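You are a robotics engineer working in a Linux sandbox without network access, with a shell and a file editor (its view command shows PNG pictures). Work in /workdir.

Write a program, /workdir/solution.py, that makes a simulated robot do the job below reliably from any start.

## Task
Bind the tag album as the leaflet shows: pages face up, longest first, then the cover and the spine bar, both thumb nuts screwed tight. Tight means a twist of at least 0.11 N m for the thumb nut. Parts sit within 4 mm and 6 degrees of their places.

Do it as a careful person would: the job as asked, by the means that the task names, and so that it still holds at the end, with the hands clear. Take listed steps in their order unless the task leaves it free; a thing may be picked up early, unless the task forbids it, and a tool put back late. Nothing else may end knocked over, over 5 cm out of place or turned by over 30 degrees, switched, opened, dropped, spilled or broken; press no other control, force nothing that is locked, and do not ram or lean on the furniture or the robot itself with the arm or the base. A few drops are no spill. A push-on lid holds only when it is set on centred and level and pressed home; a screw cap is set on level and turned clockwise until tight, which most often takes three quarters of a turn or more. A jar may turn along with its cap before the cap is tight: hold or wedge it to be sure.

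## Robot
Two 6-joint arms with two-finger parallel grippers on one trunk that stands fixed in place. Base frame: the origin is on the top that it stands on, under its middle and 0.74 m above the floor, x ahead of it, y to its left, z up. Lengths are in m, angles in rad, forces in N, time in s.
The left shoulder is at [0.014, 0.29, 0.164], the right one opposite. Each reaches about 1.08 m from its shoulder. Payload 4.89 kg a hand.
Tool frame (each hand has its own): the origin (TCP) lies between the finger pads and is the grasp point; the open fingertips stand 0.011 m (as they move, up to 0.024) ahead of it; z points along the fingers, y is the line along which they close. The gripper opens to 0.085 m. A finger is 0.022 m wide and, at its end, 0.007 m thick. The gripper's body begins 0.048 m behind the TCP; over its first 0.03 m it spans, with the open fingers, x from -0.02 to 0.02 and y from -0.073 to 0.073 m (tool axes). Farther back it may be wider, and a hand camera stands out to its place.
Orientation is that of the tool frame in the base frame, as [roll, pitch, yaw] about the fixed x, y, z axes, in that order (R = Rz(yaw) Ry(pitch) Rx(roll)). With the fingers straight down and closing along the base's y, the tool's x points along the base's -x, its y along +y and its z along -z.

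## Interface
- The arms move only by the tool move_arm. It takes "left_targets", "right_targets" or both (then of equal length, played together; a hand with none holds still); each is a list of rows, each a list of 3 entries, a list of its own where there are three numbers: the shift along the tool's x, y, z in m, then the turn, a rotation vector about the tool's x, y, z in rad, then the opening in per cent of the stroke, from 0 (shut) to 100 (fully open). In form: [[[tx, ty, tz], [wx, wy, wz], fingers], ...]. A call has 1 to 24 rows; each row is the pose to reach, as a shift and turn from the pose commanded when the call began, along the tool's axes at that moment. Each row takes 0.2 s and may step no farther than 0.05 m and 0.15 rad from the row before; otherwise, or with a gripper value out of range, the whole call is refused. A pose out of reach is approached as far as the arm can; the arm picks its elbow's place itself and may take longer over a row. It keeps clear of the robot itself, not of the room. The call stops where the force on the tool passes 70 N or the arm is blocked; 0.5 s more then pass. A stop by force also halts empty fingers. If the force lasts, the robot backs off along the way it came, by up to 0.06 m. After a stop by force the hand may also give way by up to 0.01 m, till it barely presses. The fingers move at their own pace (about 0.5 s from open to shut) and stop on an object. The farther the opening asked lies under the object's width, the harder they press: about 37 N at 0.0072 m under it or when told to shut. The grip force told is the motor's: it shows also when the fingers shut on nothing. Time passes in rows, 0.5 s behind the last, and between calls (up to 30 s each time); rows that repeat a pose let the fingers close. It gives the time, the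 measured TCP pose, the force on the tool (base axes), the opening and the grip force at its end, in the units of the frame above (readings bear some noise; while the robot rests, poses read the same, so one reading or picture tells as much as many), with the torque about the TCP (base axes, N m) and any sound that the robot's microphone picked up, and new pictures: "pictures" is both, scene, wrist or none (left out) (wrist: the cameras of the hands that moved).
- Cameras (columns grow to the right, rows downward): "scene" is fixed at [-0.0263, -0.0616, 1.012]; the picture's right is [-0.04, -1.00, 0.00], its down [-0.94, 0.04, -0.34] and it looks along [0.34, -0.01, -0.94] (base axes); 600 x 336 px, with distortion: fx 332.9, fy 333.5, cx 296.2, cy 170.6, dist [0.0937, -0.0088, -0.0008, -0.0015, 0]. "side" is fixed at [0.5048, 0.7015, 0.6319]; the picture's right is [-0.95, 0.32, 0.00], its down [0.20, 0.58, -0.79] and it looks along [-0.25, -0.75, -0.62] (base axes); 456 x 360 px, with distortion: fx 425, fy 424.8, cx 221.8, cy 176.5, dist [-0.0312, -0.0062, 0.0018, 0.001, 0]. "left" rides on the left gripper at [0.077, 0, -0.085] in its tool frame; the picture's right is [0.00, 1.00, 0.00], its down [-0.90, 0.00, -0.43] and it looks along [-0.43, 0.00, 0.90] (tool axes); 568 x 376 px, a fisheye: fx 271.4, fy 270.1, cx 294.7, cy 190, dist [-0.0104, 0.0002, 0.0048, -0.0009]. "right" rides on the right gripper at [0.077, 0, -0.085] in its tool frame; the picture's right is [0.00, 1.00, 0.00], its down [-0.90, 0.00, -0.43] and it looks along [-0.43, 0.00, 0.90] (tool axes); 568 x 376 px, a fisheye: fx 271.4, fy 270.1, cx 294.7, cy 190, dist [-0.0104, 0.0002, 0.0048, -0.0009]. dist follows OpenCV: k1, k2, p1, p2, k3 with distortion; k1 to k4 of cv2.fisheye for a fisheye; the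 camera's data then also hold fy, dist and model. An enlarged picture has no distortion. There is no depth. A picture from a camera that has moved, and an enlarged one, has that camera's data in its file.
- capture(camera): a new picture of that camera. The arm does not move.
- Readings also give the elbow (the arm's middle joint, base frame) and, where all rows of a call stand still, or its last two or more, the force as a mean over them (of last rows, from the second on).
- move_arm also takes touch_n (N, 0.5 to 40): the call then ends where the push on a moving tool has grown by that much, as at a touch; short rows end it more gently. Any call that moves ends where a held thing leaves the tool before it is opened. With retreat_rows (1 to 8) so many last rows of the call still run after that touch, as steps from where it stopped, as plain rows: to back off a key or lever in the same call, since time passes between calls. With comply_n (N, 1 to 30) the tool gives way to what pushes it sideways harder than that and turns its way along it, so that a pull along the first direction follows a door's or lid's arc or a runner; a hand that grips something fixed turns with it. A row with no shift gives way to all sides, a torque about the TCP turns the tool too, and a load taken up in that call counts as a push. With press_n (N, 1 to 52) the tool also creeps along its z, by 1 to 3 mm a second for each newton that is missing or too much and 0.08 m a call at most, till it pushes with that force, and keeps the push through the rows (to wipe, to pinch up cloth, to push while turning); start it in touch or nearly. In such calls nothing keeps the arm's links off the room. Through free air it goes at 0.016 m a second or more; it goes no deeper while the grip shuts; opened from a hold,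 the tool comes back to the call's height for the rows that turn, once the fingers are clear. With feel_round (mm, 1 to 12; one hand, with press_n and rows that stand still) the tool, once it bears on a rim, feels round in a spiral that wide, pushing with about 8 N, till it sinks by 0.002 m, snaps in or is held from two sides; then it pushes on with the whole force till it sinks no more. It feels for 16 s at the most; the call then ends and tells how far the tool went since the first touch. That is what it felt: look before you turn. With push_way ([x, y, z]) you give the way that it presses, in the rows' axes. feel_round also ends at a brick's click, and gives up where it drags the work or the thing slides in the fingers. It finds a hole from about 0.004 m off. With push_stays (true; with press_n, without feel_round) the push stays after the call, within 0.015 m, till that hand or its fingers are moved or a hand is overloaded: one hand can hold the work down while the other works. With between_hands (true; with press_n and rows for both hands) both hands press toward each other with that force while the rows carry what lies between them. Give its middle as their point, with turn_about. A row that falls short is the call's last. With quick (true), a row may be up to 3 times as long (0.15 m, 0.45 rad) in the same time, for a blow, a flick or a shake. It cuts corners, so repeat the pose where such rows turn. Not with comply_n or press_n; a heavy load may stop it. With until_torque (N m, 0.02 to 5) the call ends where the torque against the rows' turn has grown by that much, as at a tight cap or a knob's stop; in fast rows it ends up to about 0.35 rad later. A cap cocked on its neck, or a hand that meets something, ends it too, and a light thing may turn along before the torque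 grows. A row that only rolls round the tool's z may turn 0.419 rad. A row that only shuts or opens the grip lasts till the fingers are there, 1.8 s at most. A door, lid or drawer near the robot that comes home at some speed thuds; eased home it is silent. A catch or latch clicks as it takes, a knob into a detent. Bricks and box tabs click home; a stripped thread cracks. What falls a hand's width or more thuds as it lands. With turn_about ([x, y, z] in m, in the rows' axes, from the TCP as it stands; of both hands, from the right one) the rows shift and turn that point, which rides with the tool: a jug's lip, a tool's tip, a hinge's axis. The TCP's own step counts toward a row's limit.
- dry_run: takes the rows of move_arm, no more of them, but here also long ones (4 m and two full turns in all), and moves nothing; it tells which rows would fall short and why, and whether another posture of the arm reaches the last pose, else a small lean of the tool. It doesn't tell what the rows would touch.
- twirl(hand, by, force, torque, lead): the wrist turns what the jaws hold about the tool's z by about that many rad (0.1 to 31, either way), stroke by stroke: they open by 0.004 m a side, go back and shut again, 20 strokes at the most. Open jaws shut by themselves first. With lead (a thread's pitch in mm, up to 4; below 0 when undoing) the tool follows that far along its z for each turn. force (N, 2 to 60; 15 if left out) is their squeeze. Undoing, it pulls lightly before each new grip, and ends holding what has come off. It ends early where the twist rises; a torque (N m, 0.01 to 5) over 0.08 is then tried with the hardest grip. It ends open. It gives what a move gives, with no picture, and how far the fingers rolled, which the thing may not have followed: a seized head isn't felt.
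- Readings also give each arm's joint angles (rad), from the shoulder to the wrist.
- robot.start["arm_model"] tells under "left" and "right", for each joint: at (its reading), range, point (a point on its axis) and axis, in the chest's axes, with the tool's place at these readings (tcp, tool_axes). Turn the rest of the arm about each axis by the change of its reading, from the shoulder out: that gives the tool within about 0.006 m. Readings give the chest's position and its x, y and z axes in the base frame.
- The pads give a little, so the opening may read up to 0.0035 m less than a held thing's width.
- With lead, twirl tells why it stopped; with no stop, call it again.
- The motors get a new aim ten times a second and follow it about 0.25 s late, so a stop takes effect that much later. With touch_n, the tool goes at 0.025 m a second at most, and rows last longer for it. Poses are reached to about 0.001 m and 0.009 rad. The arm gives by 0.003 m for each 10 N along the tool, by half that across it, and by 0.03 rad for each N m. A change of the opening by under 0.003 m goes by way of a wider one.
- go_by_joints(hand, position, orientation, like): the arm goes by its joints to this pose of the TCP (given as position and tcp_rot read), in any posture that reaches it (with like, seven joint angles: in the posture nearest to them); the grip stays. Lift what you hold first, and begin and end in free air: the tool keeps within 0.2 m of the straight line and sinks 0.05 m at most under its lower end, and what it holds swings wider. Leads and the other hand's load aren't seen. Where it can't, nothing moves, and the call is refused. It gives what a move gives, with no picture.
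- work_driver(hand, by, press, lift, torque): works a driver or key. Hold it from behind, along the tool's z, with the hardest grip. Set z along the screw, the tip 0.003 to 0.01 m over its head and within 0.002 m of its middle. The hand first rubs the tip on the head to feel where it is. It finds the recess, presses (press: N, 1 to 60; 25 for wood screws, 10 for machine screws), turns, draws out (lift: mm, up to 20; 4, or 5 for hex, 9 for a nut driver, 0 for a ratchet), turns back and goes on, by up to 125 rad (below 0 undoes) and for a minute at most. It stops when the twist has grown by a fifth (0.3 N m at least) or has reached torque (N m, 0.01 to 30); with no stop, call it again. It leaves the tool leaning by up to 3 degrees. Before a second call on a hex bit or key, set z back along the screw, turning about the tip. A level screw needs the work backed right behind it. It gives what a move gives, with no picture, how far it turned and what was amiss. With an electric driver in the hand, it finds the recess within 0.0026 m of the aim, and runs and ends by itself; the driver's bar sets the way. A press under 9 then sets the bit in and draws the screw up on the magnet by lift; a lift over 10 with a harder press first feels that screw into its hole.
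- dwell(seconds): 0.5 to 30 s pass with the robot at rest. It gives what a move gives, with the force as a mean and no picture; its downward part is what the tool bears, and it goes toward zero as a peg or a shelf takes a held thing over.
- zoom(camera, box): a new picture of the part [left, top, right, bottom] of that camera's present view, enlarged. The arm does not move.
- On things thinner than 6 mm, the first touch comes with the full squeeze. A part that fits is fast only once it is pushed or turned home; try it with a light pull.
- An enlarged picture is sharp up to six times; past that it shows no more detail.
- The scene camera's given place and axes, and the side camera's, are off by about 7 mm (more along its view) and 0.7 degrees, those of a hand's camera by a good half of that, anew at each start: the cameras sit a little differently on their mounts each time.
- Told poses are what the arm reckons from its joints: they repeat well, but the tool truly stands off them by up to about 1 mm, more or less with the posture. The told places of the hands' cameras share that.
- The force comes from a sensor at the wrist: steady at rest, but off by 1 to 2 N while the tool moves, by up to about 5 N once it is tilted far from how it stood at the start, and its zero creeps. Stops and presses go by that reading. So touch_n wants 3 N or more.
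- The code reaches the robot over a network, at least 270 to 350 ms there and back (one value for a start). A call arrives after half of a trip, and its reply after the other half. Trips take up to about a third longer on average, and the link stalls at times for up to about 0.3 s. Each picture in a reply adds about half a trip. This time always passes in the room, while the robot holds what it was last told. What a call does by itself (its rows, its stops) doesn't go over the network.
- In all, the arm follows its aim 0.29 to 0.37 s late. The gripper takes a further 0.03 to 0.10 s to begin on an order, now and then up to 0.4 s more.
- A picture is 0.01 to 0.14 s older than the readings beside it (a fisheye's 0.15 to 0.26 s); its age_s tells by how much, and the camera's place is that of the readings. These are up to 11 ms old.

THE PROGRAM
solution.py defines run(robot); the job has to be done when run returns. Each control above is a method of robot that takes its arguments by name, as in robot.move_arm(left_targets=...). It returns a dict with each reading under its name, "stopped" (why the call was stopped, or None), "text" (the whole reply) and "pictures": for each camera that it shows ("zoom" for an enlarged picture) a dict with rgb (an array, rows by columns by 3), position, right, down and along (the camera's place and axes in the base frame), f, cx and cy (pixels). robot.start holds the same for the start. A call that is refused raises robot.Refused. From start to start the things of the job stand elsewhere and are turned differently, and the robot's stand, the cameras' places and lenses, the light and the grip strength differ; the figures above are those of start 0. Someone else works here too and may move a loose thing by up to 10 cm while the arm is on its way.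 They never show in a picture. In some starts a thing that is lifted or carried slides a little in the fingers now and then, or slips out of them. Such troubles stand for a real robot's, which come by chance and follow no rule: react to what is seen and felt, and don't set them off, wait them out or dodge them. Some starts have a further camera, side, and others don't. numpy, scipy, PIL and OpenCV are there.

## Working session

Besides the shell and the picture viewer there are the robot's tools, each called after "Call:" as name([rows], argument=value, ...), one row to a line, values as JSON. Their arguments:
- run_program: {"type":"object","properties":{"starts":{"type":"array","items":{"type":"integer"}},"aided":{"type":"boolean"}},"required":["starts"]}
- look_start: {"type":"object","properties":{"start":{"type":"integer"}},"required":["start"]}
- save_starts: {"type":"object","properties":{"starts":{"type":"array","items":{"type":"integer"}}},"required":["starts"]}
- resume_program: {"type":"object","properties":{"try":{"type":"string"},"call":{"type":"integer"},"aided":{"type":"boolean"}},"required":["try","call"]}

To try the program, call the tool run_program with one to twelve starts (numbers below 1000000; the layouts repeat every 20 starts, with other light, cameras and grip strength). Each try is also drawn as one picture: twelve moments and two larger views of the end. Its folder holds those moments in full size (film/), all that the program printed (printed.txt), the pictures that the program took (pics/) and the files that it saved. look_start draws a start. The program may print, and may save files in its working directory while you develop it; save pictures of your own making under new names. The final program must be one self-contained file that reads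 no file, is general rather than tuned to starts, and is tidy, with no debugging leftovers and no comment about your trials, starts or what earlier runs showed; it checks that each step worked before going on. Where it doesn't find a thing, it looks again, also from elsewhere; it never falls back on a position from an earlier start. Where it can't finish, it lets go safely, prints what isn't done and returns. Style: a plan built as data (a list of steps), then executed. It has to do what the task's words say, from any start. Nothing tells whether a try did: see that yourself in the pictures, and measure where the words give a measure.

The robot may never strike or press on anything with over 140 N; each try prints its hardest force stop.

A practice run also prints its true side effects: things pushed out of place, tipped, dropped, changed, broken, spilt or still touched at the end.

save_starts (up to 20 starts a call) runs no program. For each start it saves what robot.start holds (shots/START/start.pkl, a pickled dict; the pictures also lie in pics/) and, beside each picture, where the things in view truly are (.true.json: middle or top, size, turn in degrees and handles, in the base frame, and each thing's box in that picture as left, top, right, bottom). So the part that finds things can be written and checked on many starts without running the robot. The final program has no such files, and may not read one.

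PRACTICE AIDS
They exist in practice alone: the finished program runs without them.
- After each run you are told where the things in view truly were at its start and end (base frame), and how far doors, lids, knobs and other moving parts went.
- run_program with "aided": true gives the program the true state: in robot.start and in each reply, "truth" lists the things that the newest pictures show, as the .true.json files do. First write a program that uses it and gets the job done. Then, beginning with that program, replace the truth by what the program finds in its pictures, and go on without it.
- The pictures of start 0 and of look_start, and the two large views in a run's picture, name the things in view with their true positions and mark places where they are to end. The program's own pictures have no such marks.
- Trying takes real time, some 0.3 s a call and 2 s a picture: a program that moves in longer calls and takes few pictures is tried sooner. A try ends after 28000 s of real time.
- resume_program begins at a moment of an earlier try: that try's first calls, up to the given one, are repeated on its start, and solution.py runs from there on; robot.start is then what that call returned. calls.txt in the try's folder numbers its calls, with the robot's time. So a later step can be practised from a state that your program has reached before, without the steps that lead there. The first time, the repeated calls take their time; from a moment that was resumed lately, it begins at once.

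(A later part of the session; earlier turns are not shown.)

View /workdir/runs/046_start17000/film.png

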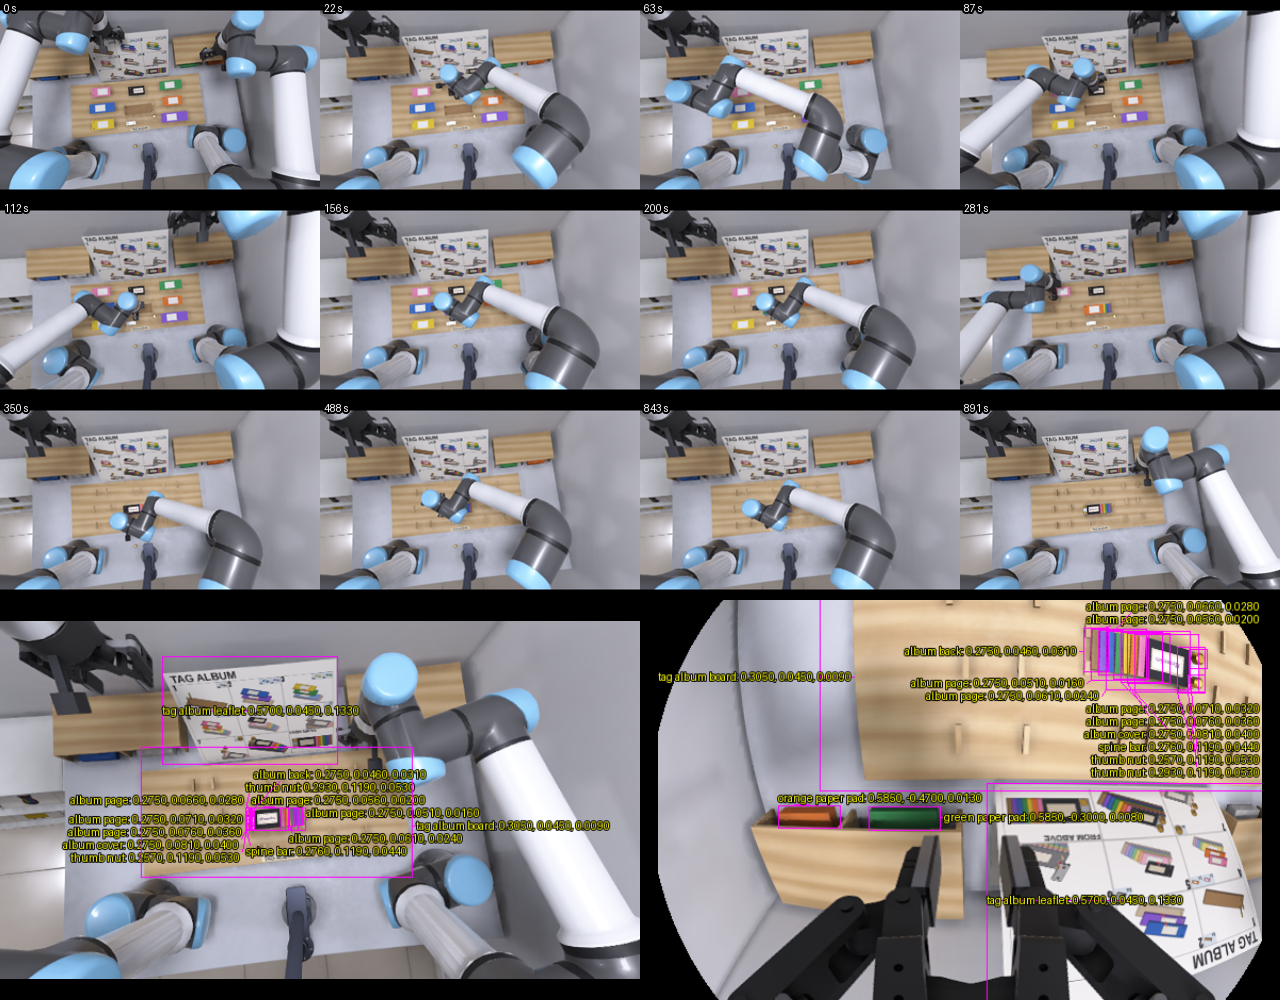

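View /workdir/runs/046_start18119/film.png

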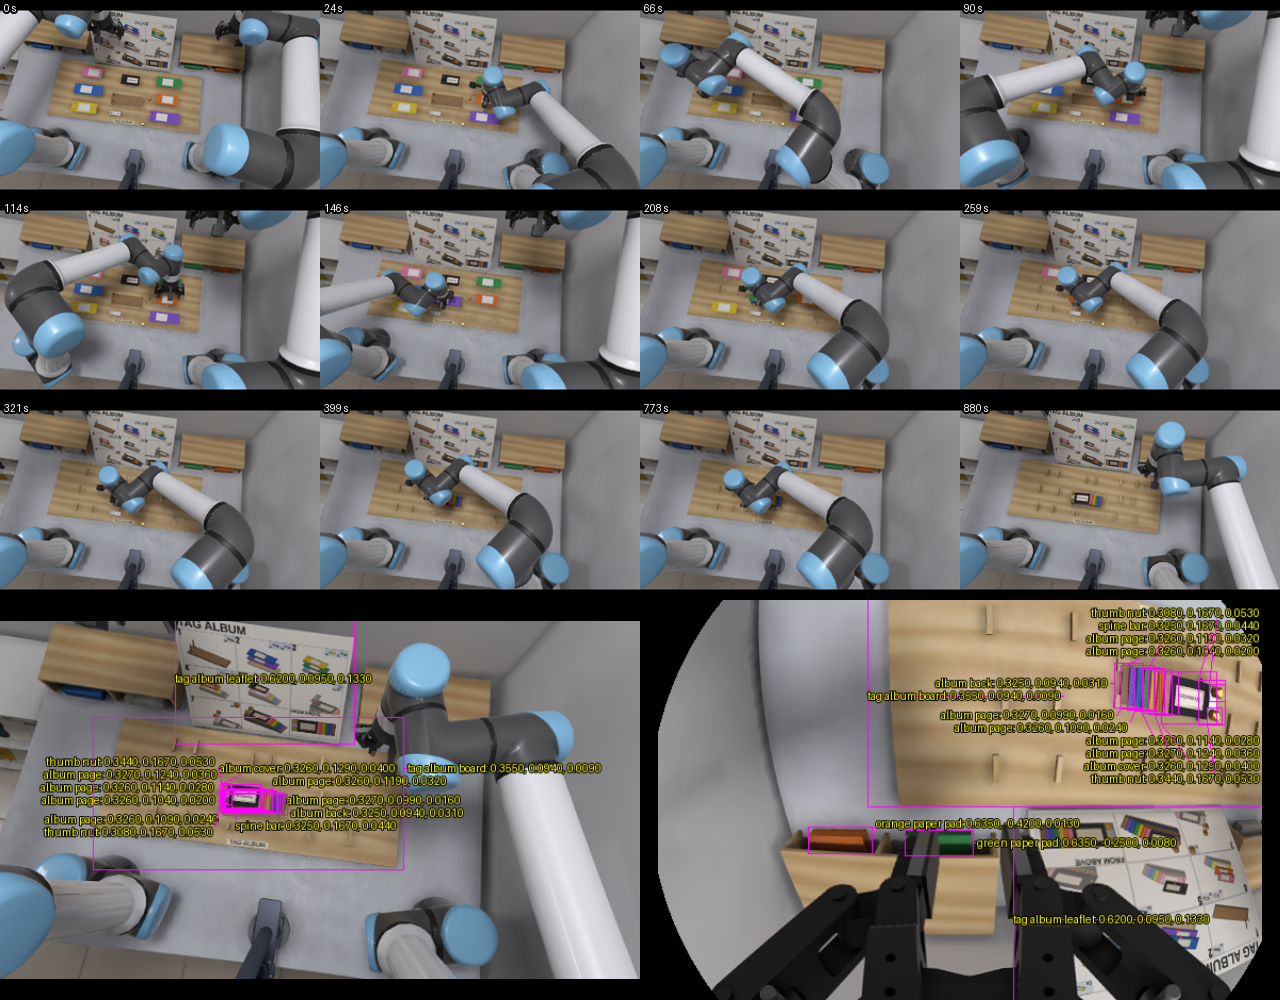

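```bash
cd /workdir && cat dev/p1_geometry.py dev/p2a_fit.py
```

```text
"""Binds the tag album: the pages longest first, the cover, the spine bar and two thumb nuts.

Whichever hand is better placed does the work while the other waits high above it. Each hand's
camera is first calibrated on a label. Every part is then measured by fitting a model of its edges
to enlarged pictures: where it lies, again in the fingers, and once more where it has been put.
The steps are listed in PLAN at the end; one that runs into trouble is taken up again from a fresh look.
"""
from dataclasses import dataclass
from functools import cached_property
from itertools import chain, product

import cv2
import numpy as np
from scipy.optimize import least_squares
from scipy.spatial.transform import Rotation

MM = 0.001
UP = np.array([0.0, 0.0, 1.0])


# ---------------------------------------------------------------- geometry

def unit(vector):
    return vector / np.linalg.norm(vector, axis=-1, keepdims=True)


def turn(rotvec):
    return Rotation.from_rotvec(rotvec).as_matrix()


def rotvec(matrix):
    return Rotation.from_matrix(matrix).as_rotvec()


def swing(start, end):
    """The shortest rotation that takes one unit vector to another."""
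    axis = np.cross(start, end)
    size = np.linalg.norm(axis)
    if size < 1e-9:
        return np.eye(3) if start @ end > 0 else turn([np.pi, 0, 0])
    return turn(axis / size * np.arctan2(size, start @ end))


def way(heading):
    return np.array([np.cos(heading), np.sin(heading), 0.0])


def heading_of(vector):
    return float(np.arctan2(vector[1], vector[0]))


def fingers_down(heading, lean=0.0):
    """Tool axes with the fingers down and the camera's side toward the heading, raised by the lean."""
    x = way(heading)
    return np.column_stack([x, np.cross(-UP, x), -UP]) @ turn([0, lean, 0])


@dataclass
class Pose:
    p: np.ndarray
    R: np.ndarray

    def __matmul__(self, other):
        return Pose(self.at(other.p), self.R @ other.R)

    def at(self, points):
        return np.asarray(points, float) @ self.R.T + self.p

    def inverse(self):
        return Pose(-self.R.T @ self.p, self.R.T)

    def shifted(self, shift):
        return Pose(self.p + shift, self.R)

    def at_height(self, z):
        return Pose(np.array([self.p[0], self.p[1], z]), self.R)

    def backed_off(self, distance):
        return self.shifted(-distance * self.R[:, 2])

    def nudged(self, change):
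        """Shifted and turned along its own axes by a six-vector."""
        return self @ Pose(np.asarray(change[:3], float), turn(change[3:]))

    @property
    def tilt(self):
        return float(np.arccos(np.clip(self.R[2, 2], -1, 1)))

    @property
    def heading(self):
        return heading_of(self.R[:, 0])


def level(position, heading):
    return Pose(np.array(position, float), turn(UP * heading))


ORIGIN = level([0, 0, 0], 0)
TURNED_ROUND = level([0, 0, 0], np.pi)


def between(start, end, step):
    """Poses along the straight line from start to end, no more than a row's step apart."""
    span = start.inverse() @ end
    change = np.r_[span.p, rotvec(span.R)]
    count = int(max(np.linalg.norm(change[:3]) / step, np.linalg.norm(change[3:]) / 0.141)) + 1
    return [start.nudged(change * share) for share in np.linspace(0, 1, count + 1)[1:]]


def tip_depth(opening):
    """How far the fingertips stand ahead of the TCP at this opening."""
    return float(np.sqrt(0.0572 ** 2 - (opening / 2 - 0.0053) ** 2) - 0.033)


# ---------------------------------------------------------------- pictures

def tint(rgb):
    """A colour without its brightness."""
    grey = np.mean(rgb, axis=-1, keepdims=True)
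    return (rgb - grey) / (grey + 20)


def convex_patches(channel, levels, least_area):
    """The hulls of all nearly convex patches that stand above any of the levels."""
    for threshold in levels:
        contours, _ = cv2.findContours((channel > threshold).astype(np.uint8), cv2.RETR_CCOMP, cv2.CHAIN_APPROX_SIMPLE)
        for contour in contours:
            area = -cv2.contourArea(contour, oriented=True)
            if area > least_area:
                hull = cv2.convexHull(contour)
                if len(hull) >= 4 and area > 0.7 * cv2.contourArea(hull):
                    yield hull


class View:
    """A hand camera's picture; `error` is how the camera truly sits against its told pose."""

    def __init__(self, picture, error, tool, opening):
        self.data, self.tool, self.opening = picture, tool, opening
        self.rgb = picture["rgb"]
        axes = np.column_stack([picture[key] for key in ("right", "down", "along")])
        self.told = Pose(np.array(picture["position"], float), turn(rotvec(axes)))
        self.camera = self.told @ error
        self.focal = np.array([picture["f"], picture.get("fy", picture["f"])])
        self.middle = np.array([picture["cx"], picture["cy"]])
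        self.blur = max(1.0, self.focal[0] / 900)     # much enlarged pictures bear more smoothing of their grain

    def project(self, points, camera=None):
        local = (camera or self.camera).inverse().at(points)
        flat = local[..., :2]
        if self.data.get("model") == "fisheye":
            radius = np.linalg.norm(flat, axis=-1, keepdims=True) + 1e-12
            angle = np.arctan2(radius, local[..., 2:])
            bend = 1 + sum(k * angle ** (2 * n + 2) for n, k in enumerate(self.data["dist"]))
            flat = flat / radius * angle * bend
        else:
            flat = flat / np.maximum(local[..., 2:], 1e-3)
        return flat * self.focal + self.middle

    def rays(self, pixels):
        """Lines of sight through pixels of an enlarged picture."""
        flat = (pixels - self.middle) / self.focal
        return unit(np.concatenate([flat, np.ones_like(flat[..., :1])], axis=-1)) @ self.camera.R.T

    def on_plane(self, ray, z):
        return self.camera.p + ray * (z - self.camera.p[2]) / ray[2]

    def holds(self, pixels):
        return np.all((pixels >= 2) & (pixels < np.array(self.rgb.shape[1::-1]) - 3), axis=-1)

    def shows(self, points):
        """Which points lie within the picture and not behind a finger."""
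        back = self.tool.inverse()
        eye = back.at(self.camera.p)
        sight = back.at(points) - eye
        enters, leaves = ((eye[0] - x) / np.maximum(-sight[..., 0], 1e-6) for x in (0.012, -0.012))
        past_tips = (tip_depth(self.opening) - eye[2]) / np.maximum(sight[..., 2], 1e-6)
        last = np.minimum(np.minimum(leaves, past_tips), 1)
        hidden = (last > enters) & (np.abs(eye[1] + last * sight[..., 1]) > self.opening / 2 + MM)
        return self.holds(self.project(points)) & ~hidden

    def sample(self, image, points):
        """An image's values where a grid of points shows."""
        return cv2.remap(image, self.project(points).astype(np.float32), None, cv2.INTER_LINEAR)

    @cached_property
    def smooth(self):
        return cv2.GaussianBlur(self.rgb.astype(np.float32), (0, 0), self.blur)

    @cached_property
    def slopes(self):
        """Colour gradients along the columns and the rows, against the brightness around."""
        grey = self.smooth.mean(axis=2, keepdims=True)
        image = (2 * self.smooth - grey) / (cv2.GaussianBlur(grey, (0, 0), 15)[..., None] + 20)
        return [cv2.Sobel(image, -1, dx, 1 - dx, scale=self.blur / 8) for dx in (1, 0)]

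    @cached_property
    def faint(self):
        """The edge strength that hardly stands out from the grain."""
        return 0.015 + 3 * float(np.median(np.linalg.norm(self.slopes[0], axis=-1)))

    @cached_property
    def quads(self):
        """The corners of all four-sided patches of some colour or brightness."""
        logs = np.log(self.smooth + 12)
        red, green, blue = np.moveaxis(logs, -1, 0)
        found = {}
        for channel in (logs.min(axis=2) / 2, logs.max(axis=2) / 1.5, red - green, green - blue, red - blue):
            for signed in (channel, -channel):
                for hull in convex_patches(signed, np.arange(signed.min(), signed.max(), 0.05), 400):
                    quad = cv2.approxPolyN(hull, 4).reshape(-1, 2).astype(np.float32)
                    if cv2.contourArea(hull) > 0.93 * cv2.contourArea(quad) and self.holds(quad).all():
                        found[np.round(np.sort(quad, axis=0) / 3).tobytes()] = quad.astype(float)
        return list(found.values())

    @cached_property
    def brass(self):
        """The golden patches, each as its line of sight and the angles that it spans."""
        red, green, blue = np.moveaxis(np.log(self.smooth + 6), -1, 0)
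        found = {}
        for hull in convex_patches((green - blue) * (red > green), np.arange(0.3, 1.3, 0.07), 12):
            rays = self.rays(hull[:, 0])
            axes = swing(UP, unit(rays.mean(axis=0)))
            local = rays @ axes
            middle, size, _ = cv2.minAreaRect((local[:, :2] / local[:, 2:]).astype(np.float32))
            key = np.round(np.array(cv2.boundingRect(hull)) / 2).tobytes()
            found[key] = (axes @ unit(np.r_[middle, 1]), min(size), max(size))
        return list(found.values())


# ---------------------------------------------------------------- edge models and their fit

def circle(radius, z, y=0.0, sides=24):
    angles = np.arange(sides) * 2 * np.pi / sides
    return np.column_stack([radius * np.cos(angles), y + radius * np.sin(angles), np.full(sides, z)])


def rectangle(low, high, width, z):
    return np.array([[high, -width / 2, z], [high, width / 2, z], [low, width / 2, z], [low, -width / 2, z]])


def segments(starts, spans, one_face, other_face):
    """Edge samples as rows of (point, tangent, normal of one face, normal of the other)."""
    samples = []
    for start, span, one, other in zip(*np.broadcast_arrays(starts, spans, one_face, other_face)):
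        count = int(np.linalg.norm(span) / (1.5 * MM)) + 1
        samples += [[start + span * (k + 0.5) / count, unit(span), one, other] for k in range(count)]
    return np.array(samples)


def drawn(ring, face=UP):
    """A closed line that shows whenever its face does."""
    return segments(ring, np.roll(ring, -1, axis=0) - ring, face, np.zeros(3))


def solid(*rings):
    """The edges of a body given by its sections from the bottom up; clockwise ones make a hole."""
    rings = np.array(rings)
    along, up = np.roll(rings, -1, axis=1) - rings, np.diff(rings, axis=0)
    walls = unit(np.cross(along[:-1], up))
    faces = [-UP, *walls, UP]
    edges = [segments(rings[k], along[k], faces[k], faces[k + 1]) for k in range(len(rings))]
    edges += [segments(rings[k], up[k], walls[k], np.roll(walls[k], 1, axis=0)) for k in range(len(walls))]
    return np.concatenate(edges)


def match_edges(edges, pose, view, reach):
    """Pairs the samples that show with edges about `reach` near in the picture.

    Gives their points, how far off their edges lie (pixels), the normals, weights and the reach in pixels.
    """
    points = pose.at(edges[:, 0])
    least = np.where(edges[:, 3].any(axis=1, keepdims=True), 0, 0.15)     # a drawn line does not show edge-on
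    facing = np.einsum("nfk,nk->nf", edges[:, 2:] @ pose.R.T, unit(view.camera.p - points)) > least
    shown = (facing[:, 0] != facing[:, 1]) & view.shows(points)
    if not shown.any():
        return None
    edges, points = edges[shown], points[shown]
    pixels = view.project(points)
    tangents = unit(view.project(points + 0.1 * MM * edges[:, 1] @ pose.R.T) - pixels)
    normals = tangents[:, ::-1] * [1, -1]
    width = np.clip(reach * view.focal[0] / np.mean(view.camera.inverse().at(points)[:, 2]), 1.2, 40)
    offsets = np.arange(-np.ceil(2 * width) - 1, np.ceil(2 * width) + 2)
    probes = (pixels[:, None] + offsets[:, None] * normals[:, None]).astype(np.float32)
    by_x, by_y = (cv2.remap(image, probes, None, cv2.INTER_LINEAR) for image in view.slopes)
    across, along = (np.linalg.norm(by_x * axis[:, :1, None] + by_y * axis[:, 1:, None], axis=-1)
                     for axis in (normals, tangents))
    strength = np.maximum(across - along, 0)
    before, middle, after = strength[:, :-2], strength[:, 1:-1], strength[:, 2:]
    peak = (middle > before) & (middle >= after)
    places = offsets[1:-1] + peak * 0.5 * (after - before) / np.maximum(2 * middle - before - after, 1e-9)
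    worth = peak * middle ** 2 / (middle ** 2 + view.faint ** 2) * np.exp(-0.5 * (places / width) ** 2)
    best = np.arange(len(points)), np.argmax(worth * middle ** 0.25, axis=1)
    return edges[:, 0], places[best], normals, worth[best], width


@dataclass
class Match:
    """A pose with the share of its edges that the pictures bear out, and a score that also counts their number."""
    pose: Pose = None
    support: float = 0.0
    score: float = -np.inf


def judge(edges, views, pose, reach):
    matches = [match_edges(edges, pose, view, reach) for view in views]
    weights = np.concatenate([match[3] for match in matches if match] or [[]])
    if len(weights) < 20:
        return Match()
    return Match(pose, float(weights.mean()), float(np.sum(weights - 0.5)))


def fit(edges, views, guess, reach, slack):
    """Lays the edges on those in the views; `slack` is the guess's doubt along and about its own axes."""
    pose = guess
    for span in np.r_[np.geomspace(reach, 0.3 * MM, 7), 0.3 * MM]:
        off = guess.inverse() @ pose
        rows, values = [np.diag(1 / np.array(slack))], [-np.r_[off.p, rotvec(off.R)] / slack]
        for view in views:
            match = match_edges(edges, pose, view, span)
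            if match:
                points, gaps, normals, weights, width = match
                motions = np.concatenate([np.broadcast_to(np.eye(3), (len(points), 3, 3)),
                                          np.cross(np.eye(3), points[:, None])], axis=1)
                moved = view.project(pose.at(points[:, None] + 1e-5 * motions)) - view.project(pose.at(points))[:, None]
                gain = np.sqrt(weights) / (2 * width)
                rows.append(np.einsum("npk,nk->np", moved / 1e-5, normals) * gain[:, None])
                values.append(gaps * gain)
        pose = pose.nudged(np.linalg.lstsq(np.concatenate(rows), np.concatenate(values), rcond=None)[0])
    return judge(edges, views, pose, 0.3 * MM)


def best_fit(edges, views, guesses, reach, slack, tries=6):
    """Fits the most promising guesses and gives the best outcome."""
    if len(guesses) > tries:
        guesses = sorted(guesses, key=lambda guess: -judge(edges, views, guess, reach / 2).score)[:tries]
    return max([fit(edges, views, guess, reach, slack) for guess in guesses], key=lambda m: m.score, default=Match())
```

```bash
cd /workdir && cat dev/p2b_parts.py
```

```text
# ---------------------------------------------------------------- the parts

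WIDTH, THICKNESS = 0.056, 0.004       # of the pages, the cover and the bar
POSTS = (-0.018, 0.018)               # to either side of the album's middle line
POST_HEIGHT = 0.040
BACK_LENGTH, LIP = 0.170, 0.012       # LIP: from the holes to the spine end
LABELS = {"page": (-0.0821, -0.0219, 0.0402), "cover": (-0.0801, -0.0199, 0.0302)}     # from, to, width
NUT_RADIUS, NUT_HEIGHT = 0.009, 0.014
LOWEST, HIGHEST = -0.02, 0.10         # where a part at rest may seem to be
FREE = (0.02, 0.02, 0.02, 0.3, 0.3, 0.3)
FLAT = (0.02, 0.02, 0.02, 0.002, 0.002, 0.3)
GRIPPED = (0.02, 0.02, 0.02, 0.035, 0.01, 0.007)
ROUND = (0.01, 0.01, 0.01, 0.4, 0.4, 0.001)
TURNED_OVER = Pose(-THICKNESS * UP, turn([np.pi, 0, 0]))


def face_points(low, high, z):
    return np.array([[x, y, z] for x in np.linspace(low, high, int((high - low) / 0.005) + 2)
                     for y in np.linspace(-WIDTH / 2, WIDTH / 2, 13)])


@dataclass(eq=False)
class Plate:
    """A page, the cover or the bar. Its origin is on top between the holes; x points to the spine end."""
    kind: str
    length: float
    lip: float = LIP
    colour: np.ndarray = None
    pose: Pose = None
    home: Pose = None

    def __str__(self):
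        return f"the {self.length / MM:.0f} mm page" if self.kind == "page" else f"the {self.kind}"

    def corners(self, z=0.0):
        return rectangle(self.lip - self.length, self.lip, WIDTH, z)

    @property
    def centre(self):
        return np.array([self.lip - self.length / 2, 0, -THICKNESS / 2])

    @property
    def bulk(self):
        return face_points(self.lip - self.length, self.lip, -THICKNESS / 2)

    @property
    def supports(self):
        """Points on the two ribs that it lies on at first."""
        if self.kind == "bar":
            ribs = [[x, y] for x in (-0.006, 0, 0.006) for y in (-0.012, -0.006, 0.006, 0.012)]
        else:
            ribs = [[self.centre[0] + end * (self.length / 2 - inset), y] for end in (-1, 1)
                    for inset in (0.022, 0.030) for y in np.linspace(-0.02, 0.02, 9)]
        return self.home.at([[x, y, -THICKNESS] for x, y in ribs])

    def covers(self, point):
        x, y, _ = self.pose.inverse().at(point) - self.centre
        return abs(x) < self.length / 2 and abs(y) < WIDTH / 2

    @property
    def edges(self):
        if self.kind not in LABELS:       # the bar's sides mirror what is near: only its top shows plainly
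            return np.concatenate([drawn(self.corners())] + [drawn(circle(0.0033, 0, y)) for y in POSTS])
        body = solid(self.corners(-THICKNESS), self.corners())
        holes = [solid(circle(0.003, -THICKNESS, y)[::-1], circle(0.003, 0, y)[::-1]) for y in POSTS]
        label = drawn(rectangle(*LABELS[self.kind], 0.45 * MM))
        return np.concatenate([body[body[:, 0, 0] > self.lip - self.length + 3 * MM], label, *holes])

    def colour_in(self, view, pose):
        """The tint between the holes and along the margins."""
        points = [[x, y, 0] for x in np.linspace(-0.018, 0.008, 9) for y in (-0.008, 0, 0.008)]
        points += [[x, y, 0] for x in np.linspace(-0.08, -0.02, 9) for y in (-0.024, 0.024)]
        points = pose.at(points)[None]
        tints = tint(view.sample(view.smooth, points))[view.shows(points)]
        return np.median(tints, axis=0) if len(tints) else np.full(3, np.inf)

    def length_in(self, view, pose):
        """How far it is to the first clear edge behind the label, or None if that does not show."""
        lengths = np.arange(0.097, BACK_LENGTH + 0.02, 0.1 * MM)
        z = -THICKNESS if pose.inverse().at(view.camera.p)[0] < self.lip - self.length else 0
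        points = pose.at([[[self.lip - length, y, z] for y in np.linspace(-0.02, 0.02, 11)] for length in lengths])
        strength = np.linalg.norm([np.median(view.sample(slope, points), axis=1) for slope in view.slopes], axis=(0, 2))
        first = int(np.argmax((strength > 2 * view.faint) & (np.gradient(strength) > 0)))
        end = first + int(np.argmax(strength[first:first + 40]))
        return float(lengths[end]) if end and view.shows(points[end]).all() else None


def post_edges(posts, bare):
    """The top stretch of these posts, in the axes of the back: its origin is between their feet."""
    edges = []
    for y in posts:
        tip = circle(1.5 * MM, POST_HEIGHT, y)
        shaft = solid(circle(2.5 * MM, POST_HEIGHT - bare, y), circle(2.5 * MM, POST_HEIGHT - MM, y), tip)
        edges += [shaft[shaft[:, 0, 2] > POST_HEIGHT - bare + 0.1 * MM], drawn(tip)]
    return np.concatenate(edges)


BACK_CORNERS = rectangle(LIP - BACK_LENGTH, LIP, WIDTH, 0.0)
BACK_PARTS = drawn(BACK_CORNERS), post_edges(POSTS, POST_HEIGHT)
BACK_EDGES = np.concatenate(BACK_PARTS)
BAR_HOLES = np.concatenate([drawn(circle(0.00315, 0, y, 32)) for y in POSTS])
NUT_TOP = circle(0.0059, NUT_HEIGHT / 2)
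NUT_RINGS = [circle(NUT_RADIUS, -NUT_HEIGHT / 2), circle(NUT_RADIUS, NUT_HEIGHT / 2 - 0.0025), NUT_TOP]
NUT_EDGES = np.concatenate([solid(*NUT_RINGS), drawn(NUT_TOP), drawn(circle(0.003, -NUT_HEIGHT / 2), -UP)])


@dataclass(eq=False)
class Nut:
    """A thumb nut. Its origin is its middle; z points from its hole to its closed top."""
    pose: Pose
    bulk = np.concatenate(NUT_RINGS)


# ---------------------------------------------------------------- finding the parts

def rectangle_poses(view, corners):
    """The poses, face to the camera, in which a rectangle would look like one of the view's quads."""
    poses = []
    middle = corners.mean(axis=0)
    for quad in view.quads:
        flat = (quad - view.middle) / view.focal
        if cv2.contourArea(flat.astype(np.float32), oriented=True) > 0:
            flat = flat[::-1]
        for first in range(4):
            _, turns, shifts, errors = cv2.solvePnPGeneric(
                corners - middle, np.roll(flat, first, axis=0), np.eye(3), None, flags=cv2.SOLVEPNP_IPPE)
            for spin, shift, error in zip(turns, shifts, errors.ravel()):
                if error * shift[2, 0] < 1.5 * MM:
                    pose = view.camera @ Pose(shift.ravel(), turn(spin.ravel())) @ level(-middle, 0)
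                    if LOWEST < pose.at(middle)[2] < HIGHEST:
                        poses.append(pose)
    return poses


def clusters(items, place, distance):
    """Groups the items whose places lie close together."""
    groups = []
    for item in items:
        for group in groups:
            if np.linalg.norm(place(group[0]) - place(item)) < distance:
                group.append(item)
                break
        else:
            groups.append([item])
    return groups


def merged(points, distance):
    return [np.median(group, axis=0) for group in clusters(points, np.array, distance)]


def labelled_plates(view):
    """The pages and the cover that lie face up and show whole, with their lengths and colours."""
    stubs = {kind: Plate(kind, BACK_LENGTH).edges for kind in LABELS}
    stubs = {kind: edges[edges[:, 0, 0] > -0.085] for kind, edges in stubs.items()}
    guesses = [(kind, pose) for kind, label in LABELS.items()
               for pose in rectangle_poses(view, rectangle(*label, 0)) if pose.tilt < 0.5]
    plates = []
    for group in clusters(guesses, lambda guess: view.project(guess[1].at([-0.051, 0, 0])), 20):
        matches = {kind: best_fit(edges, [view], [pose for own, pose in group if own == kind], 2 * MM, FREE, tries=3)
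                   for kind, edges in stubs.items()}
        kind = max(matches, key=lambda name: matches[name].support)
        pose = matches[kind].pose
        if matches[kind].support > 0.78 and view.shows(pose.at(stubs[kind][:, 0])).all():
            plate = Plate(kind, 0.12, pose=pose)
            plate.colour = plate.colour_in(view, pose)
            plate.length = plate.length_in(view, pose)
            if plate.length:
                plates.append(plate)
    return plates


def distinct_plates(sightings):
    """One plate for all sightings at one place; of two places with one colour and length, the later counts."""
    plates = [Plate(group[-1].kind, float(np.median([plate.length for plate in group])), pose=group[-1].pose,
                    colour=np.median([plate.colour for plate in group], axis=0))
              for group in clusters(sightings, lambda plate: plate.pose.p, 0.03)]
    return [group[-1] for group in clusters(plates, lambda plate: np.r_[plate.colour, 40 * plate.length], 0.3)]


def find_plate(plate, view, guesses=()):
    """The plate's pose in a view, at one of the guesses or else anywhere; None if it does not show."""
    edges = plate.edges

    def plausible(pose):
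        if abs(unit(view.camera.p - pose.at(plate.centre)) @ pose.R[:, 2]) < 0.3:
            return False
        return plate.colour is None or np.linalg.norm(plate.colour_in(view, pose) - plate.colour) < 0.25

    outlines = rectangle_poses(view, plate.corners())
    candidates = outlines + list(guesses)
    if plate.kind in LABELS:
        candidates += [pose @ TURNED_OVER for pose in outlines]
        candidates += rectangle_poses(view, rectangle(*LABELS[plate.kind], 0))
    match = best_fit(edges, [view], list(filter(plausible, candidates)), 2 * MM, FREE, tries=10)
    if not match.pose or view.shows(match.pose.at(edges[:, 0])).mean() < 0.6 or not plausible(match.pose):
        return None
    foreseen = any(np.linalg.norm(guess.p - match.pose.p) < 0.01 for guess in guesses)
    return match.pose if match.support > (0.72 if foreseen or plate.kind in LABELS else 0.8) else None


def find_back(views):
    """The bare back's pose, from a pair of brass patches as far apart as its posts; else None."""
    guesses = []
    for view in views:
        spots = merged([view.on_plane(ray, 0.034) for ray, thin, _ in view.brass if thin < 0.05], 4 * MM)
        poses = [level((one + other) / 2 - UP * POST_HEIGHT / 2, heading_of(np.cross(one - other, UP)))
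                 for one in spots for other in spots if abs(np.linalg.norm(one - other) - np.ptp(POSTS)) < 3 * MM]
        guesses += [pose for pose in poses if view.shows(pose.at(BACK_EDGES[:, 0])).mean() > 0.85]
    poses = [fit(BACK_EDGES, views, guess @ level([0, 0, 0], spin), 3 * MM, FLAT).pose
             for guess in guesses for spin in (-0.04, 0, 0.04)]
    matches = [min((judge(part, views, pose, 0.3 * MM) for part in BACK_PARTS), key=lambda match: match.support)
               for pose in poses if pose]
    match = max(matches, key=lambda match: match.support, default=Match())
    return match.pose if match.support > 0.27 else None


def nut_spots(view, but=()):
    """Where golden patches of a nut's size and shape lie, but for those of the nuts at these points."""
    spots = []
    for ray, thin, long in view.brass:
        distance = 0.019 / np.sqrt(thin * long + 1e-9)
        z = view.camera.p[2] + distance * ray[2]
        known = any(np.linalg.norm(np.cross(point - view.camera.p, ray)) < 0.011 for point in but)
        if long < 1.6 * thin and LOWEST - 0.2 * distance < z < HIGHEST and not known:
            spots.append(view.on_plane(ray, np.clip(z, NUT_HEIGHT / 2, 0.055)))
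    return merged(spots, 0.025)


def looks_golden(view, pose):
    """Whether a nut in this pose would have the colour of brass, which pales where it is overexposed."""
    red, _, blue = view.sample(view.smooth, pose.at(0.85 * Nut.bulk)[None])[0].T
    return np.mean((blue + 6) / (red + 6) < np.where(red > 245, 0.85, 0.5)) > 0.3


def fit_nut(views, guesses, reach):
    """The pose of a nut near one of the guesses, or None."""
    match = best_fit(NUT_EDGES, views, guesses, reach, ROUND, tries=len(guesses))
    return match.pose if match.support >= 0.68 and any(looks_golden(view, match.pose) for view in views) else None


def find_nut(view, spot):
    """The pose of a nut that stands, leans, lies or is upside down at this spot, or None."""
    axes = [UP, -UP] + [turn(way(heading) * tilt) @ UP for tilt, count in ((0.6, 6), (np.pi / 2, 12), (2.5, 6))
                        for heading in np.arange(count) * 2 * np.pi / count]
    guesses = [Pose(spot + shift * axis, swing(UP, axis)) for axis in axes for shift in (-1.5 * MM, 0, 1.5 * MM)]
    return fit_nut([view], guesses, 2 * MM)


def camera_error(views, poses, keys):
    """How a camera truly sits, from one still thing's fitted poses in several views; and the misfit."""
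    seen = [view.project(pose.at(keys)) for view, pose in zip(views, poses)]

    def misfit(values):
        error, points = ORIGIN.nudged(values[:6]), poses[0].nudged(values[6:]).at(keys)
        gaps = [(view.project(points, view.told @ error) - pixels).ravel() / view.focal[0] * 0.17
                for view, pixels in zip(views, seen)]
        return np.r_[np.concatenate(gaps) / (0.3 * MM), values[:3] / 0.006, values[3:6] / 0.01]

    result = least_squares(misfit, np.zeros(12), x_scale=MM)
    return ORIGIN.nudged(result.x[:6]), 0.3 * MM * float(np.sqrt(np.mean(result.fun[:-6] ** 2)))
```

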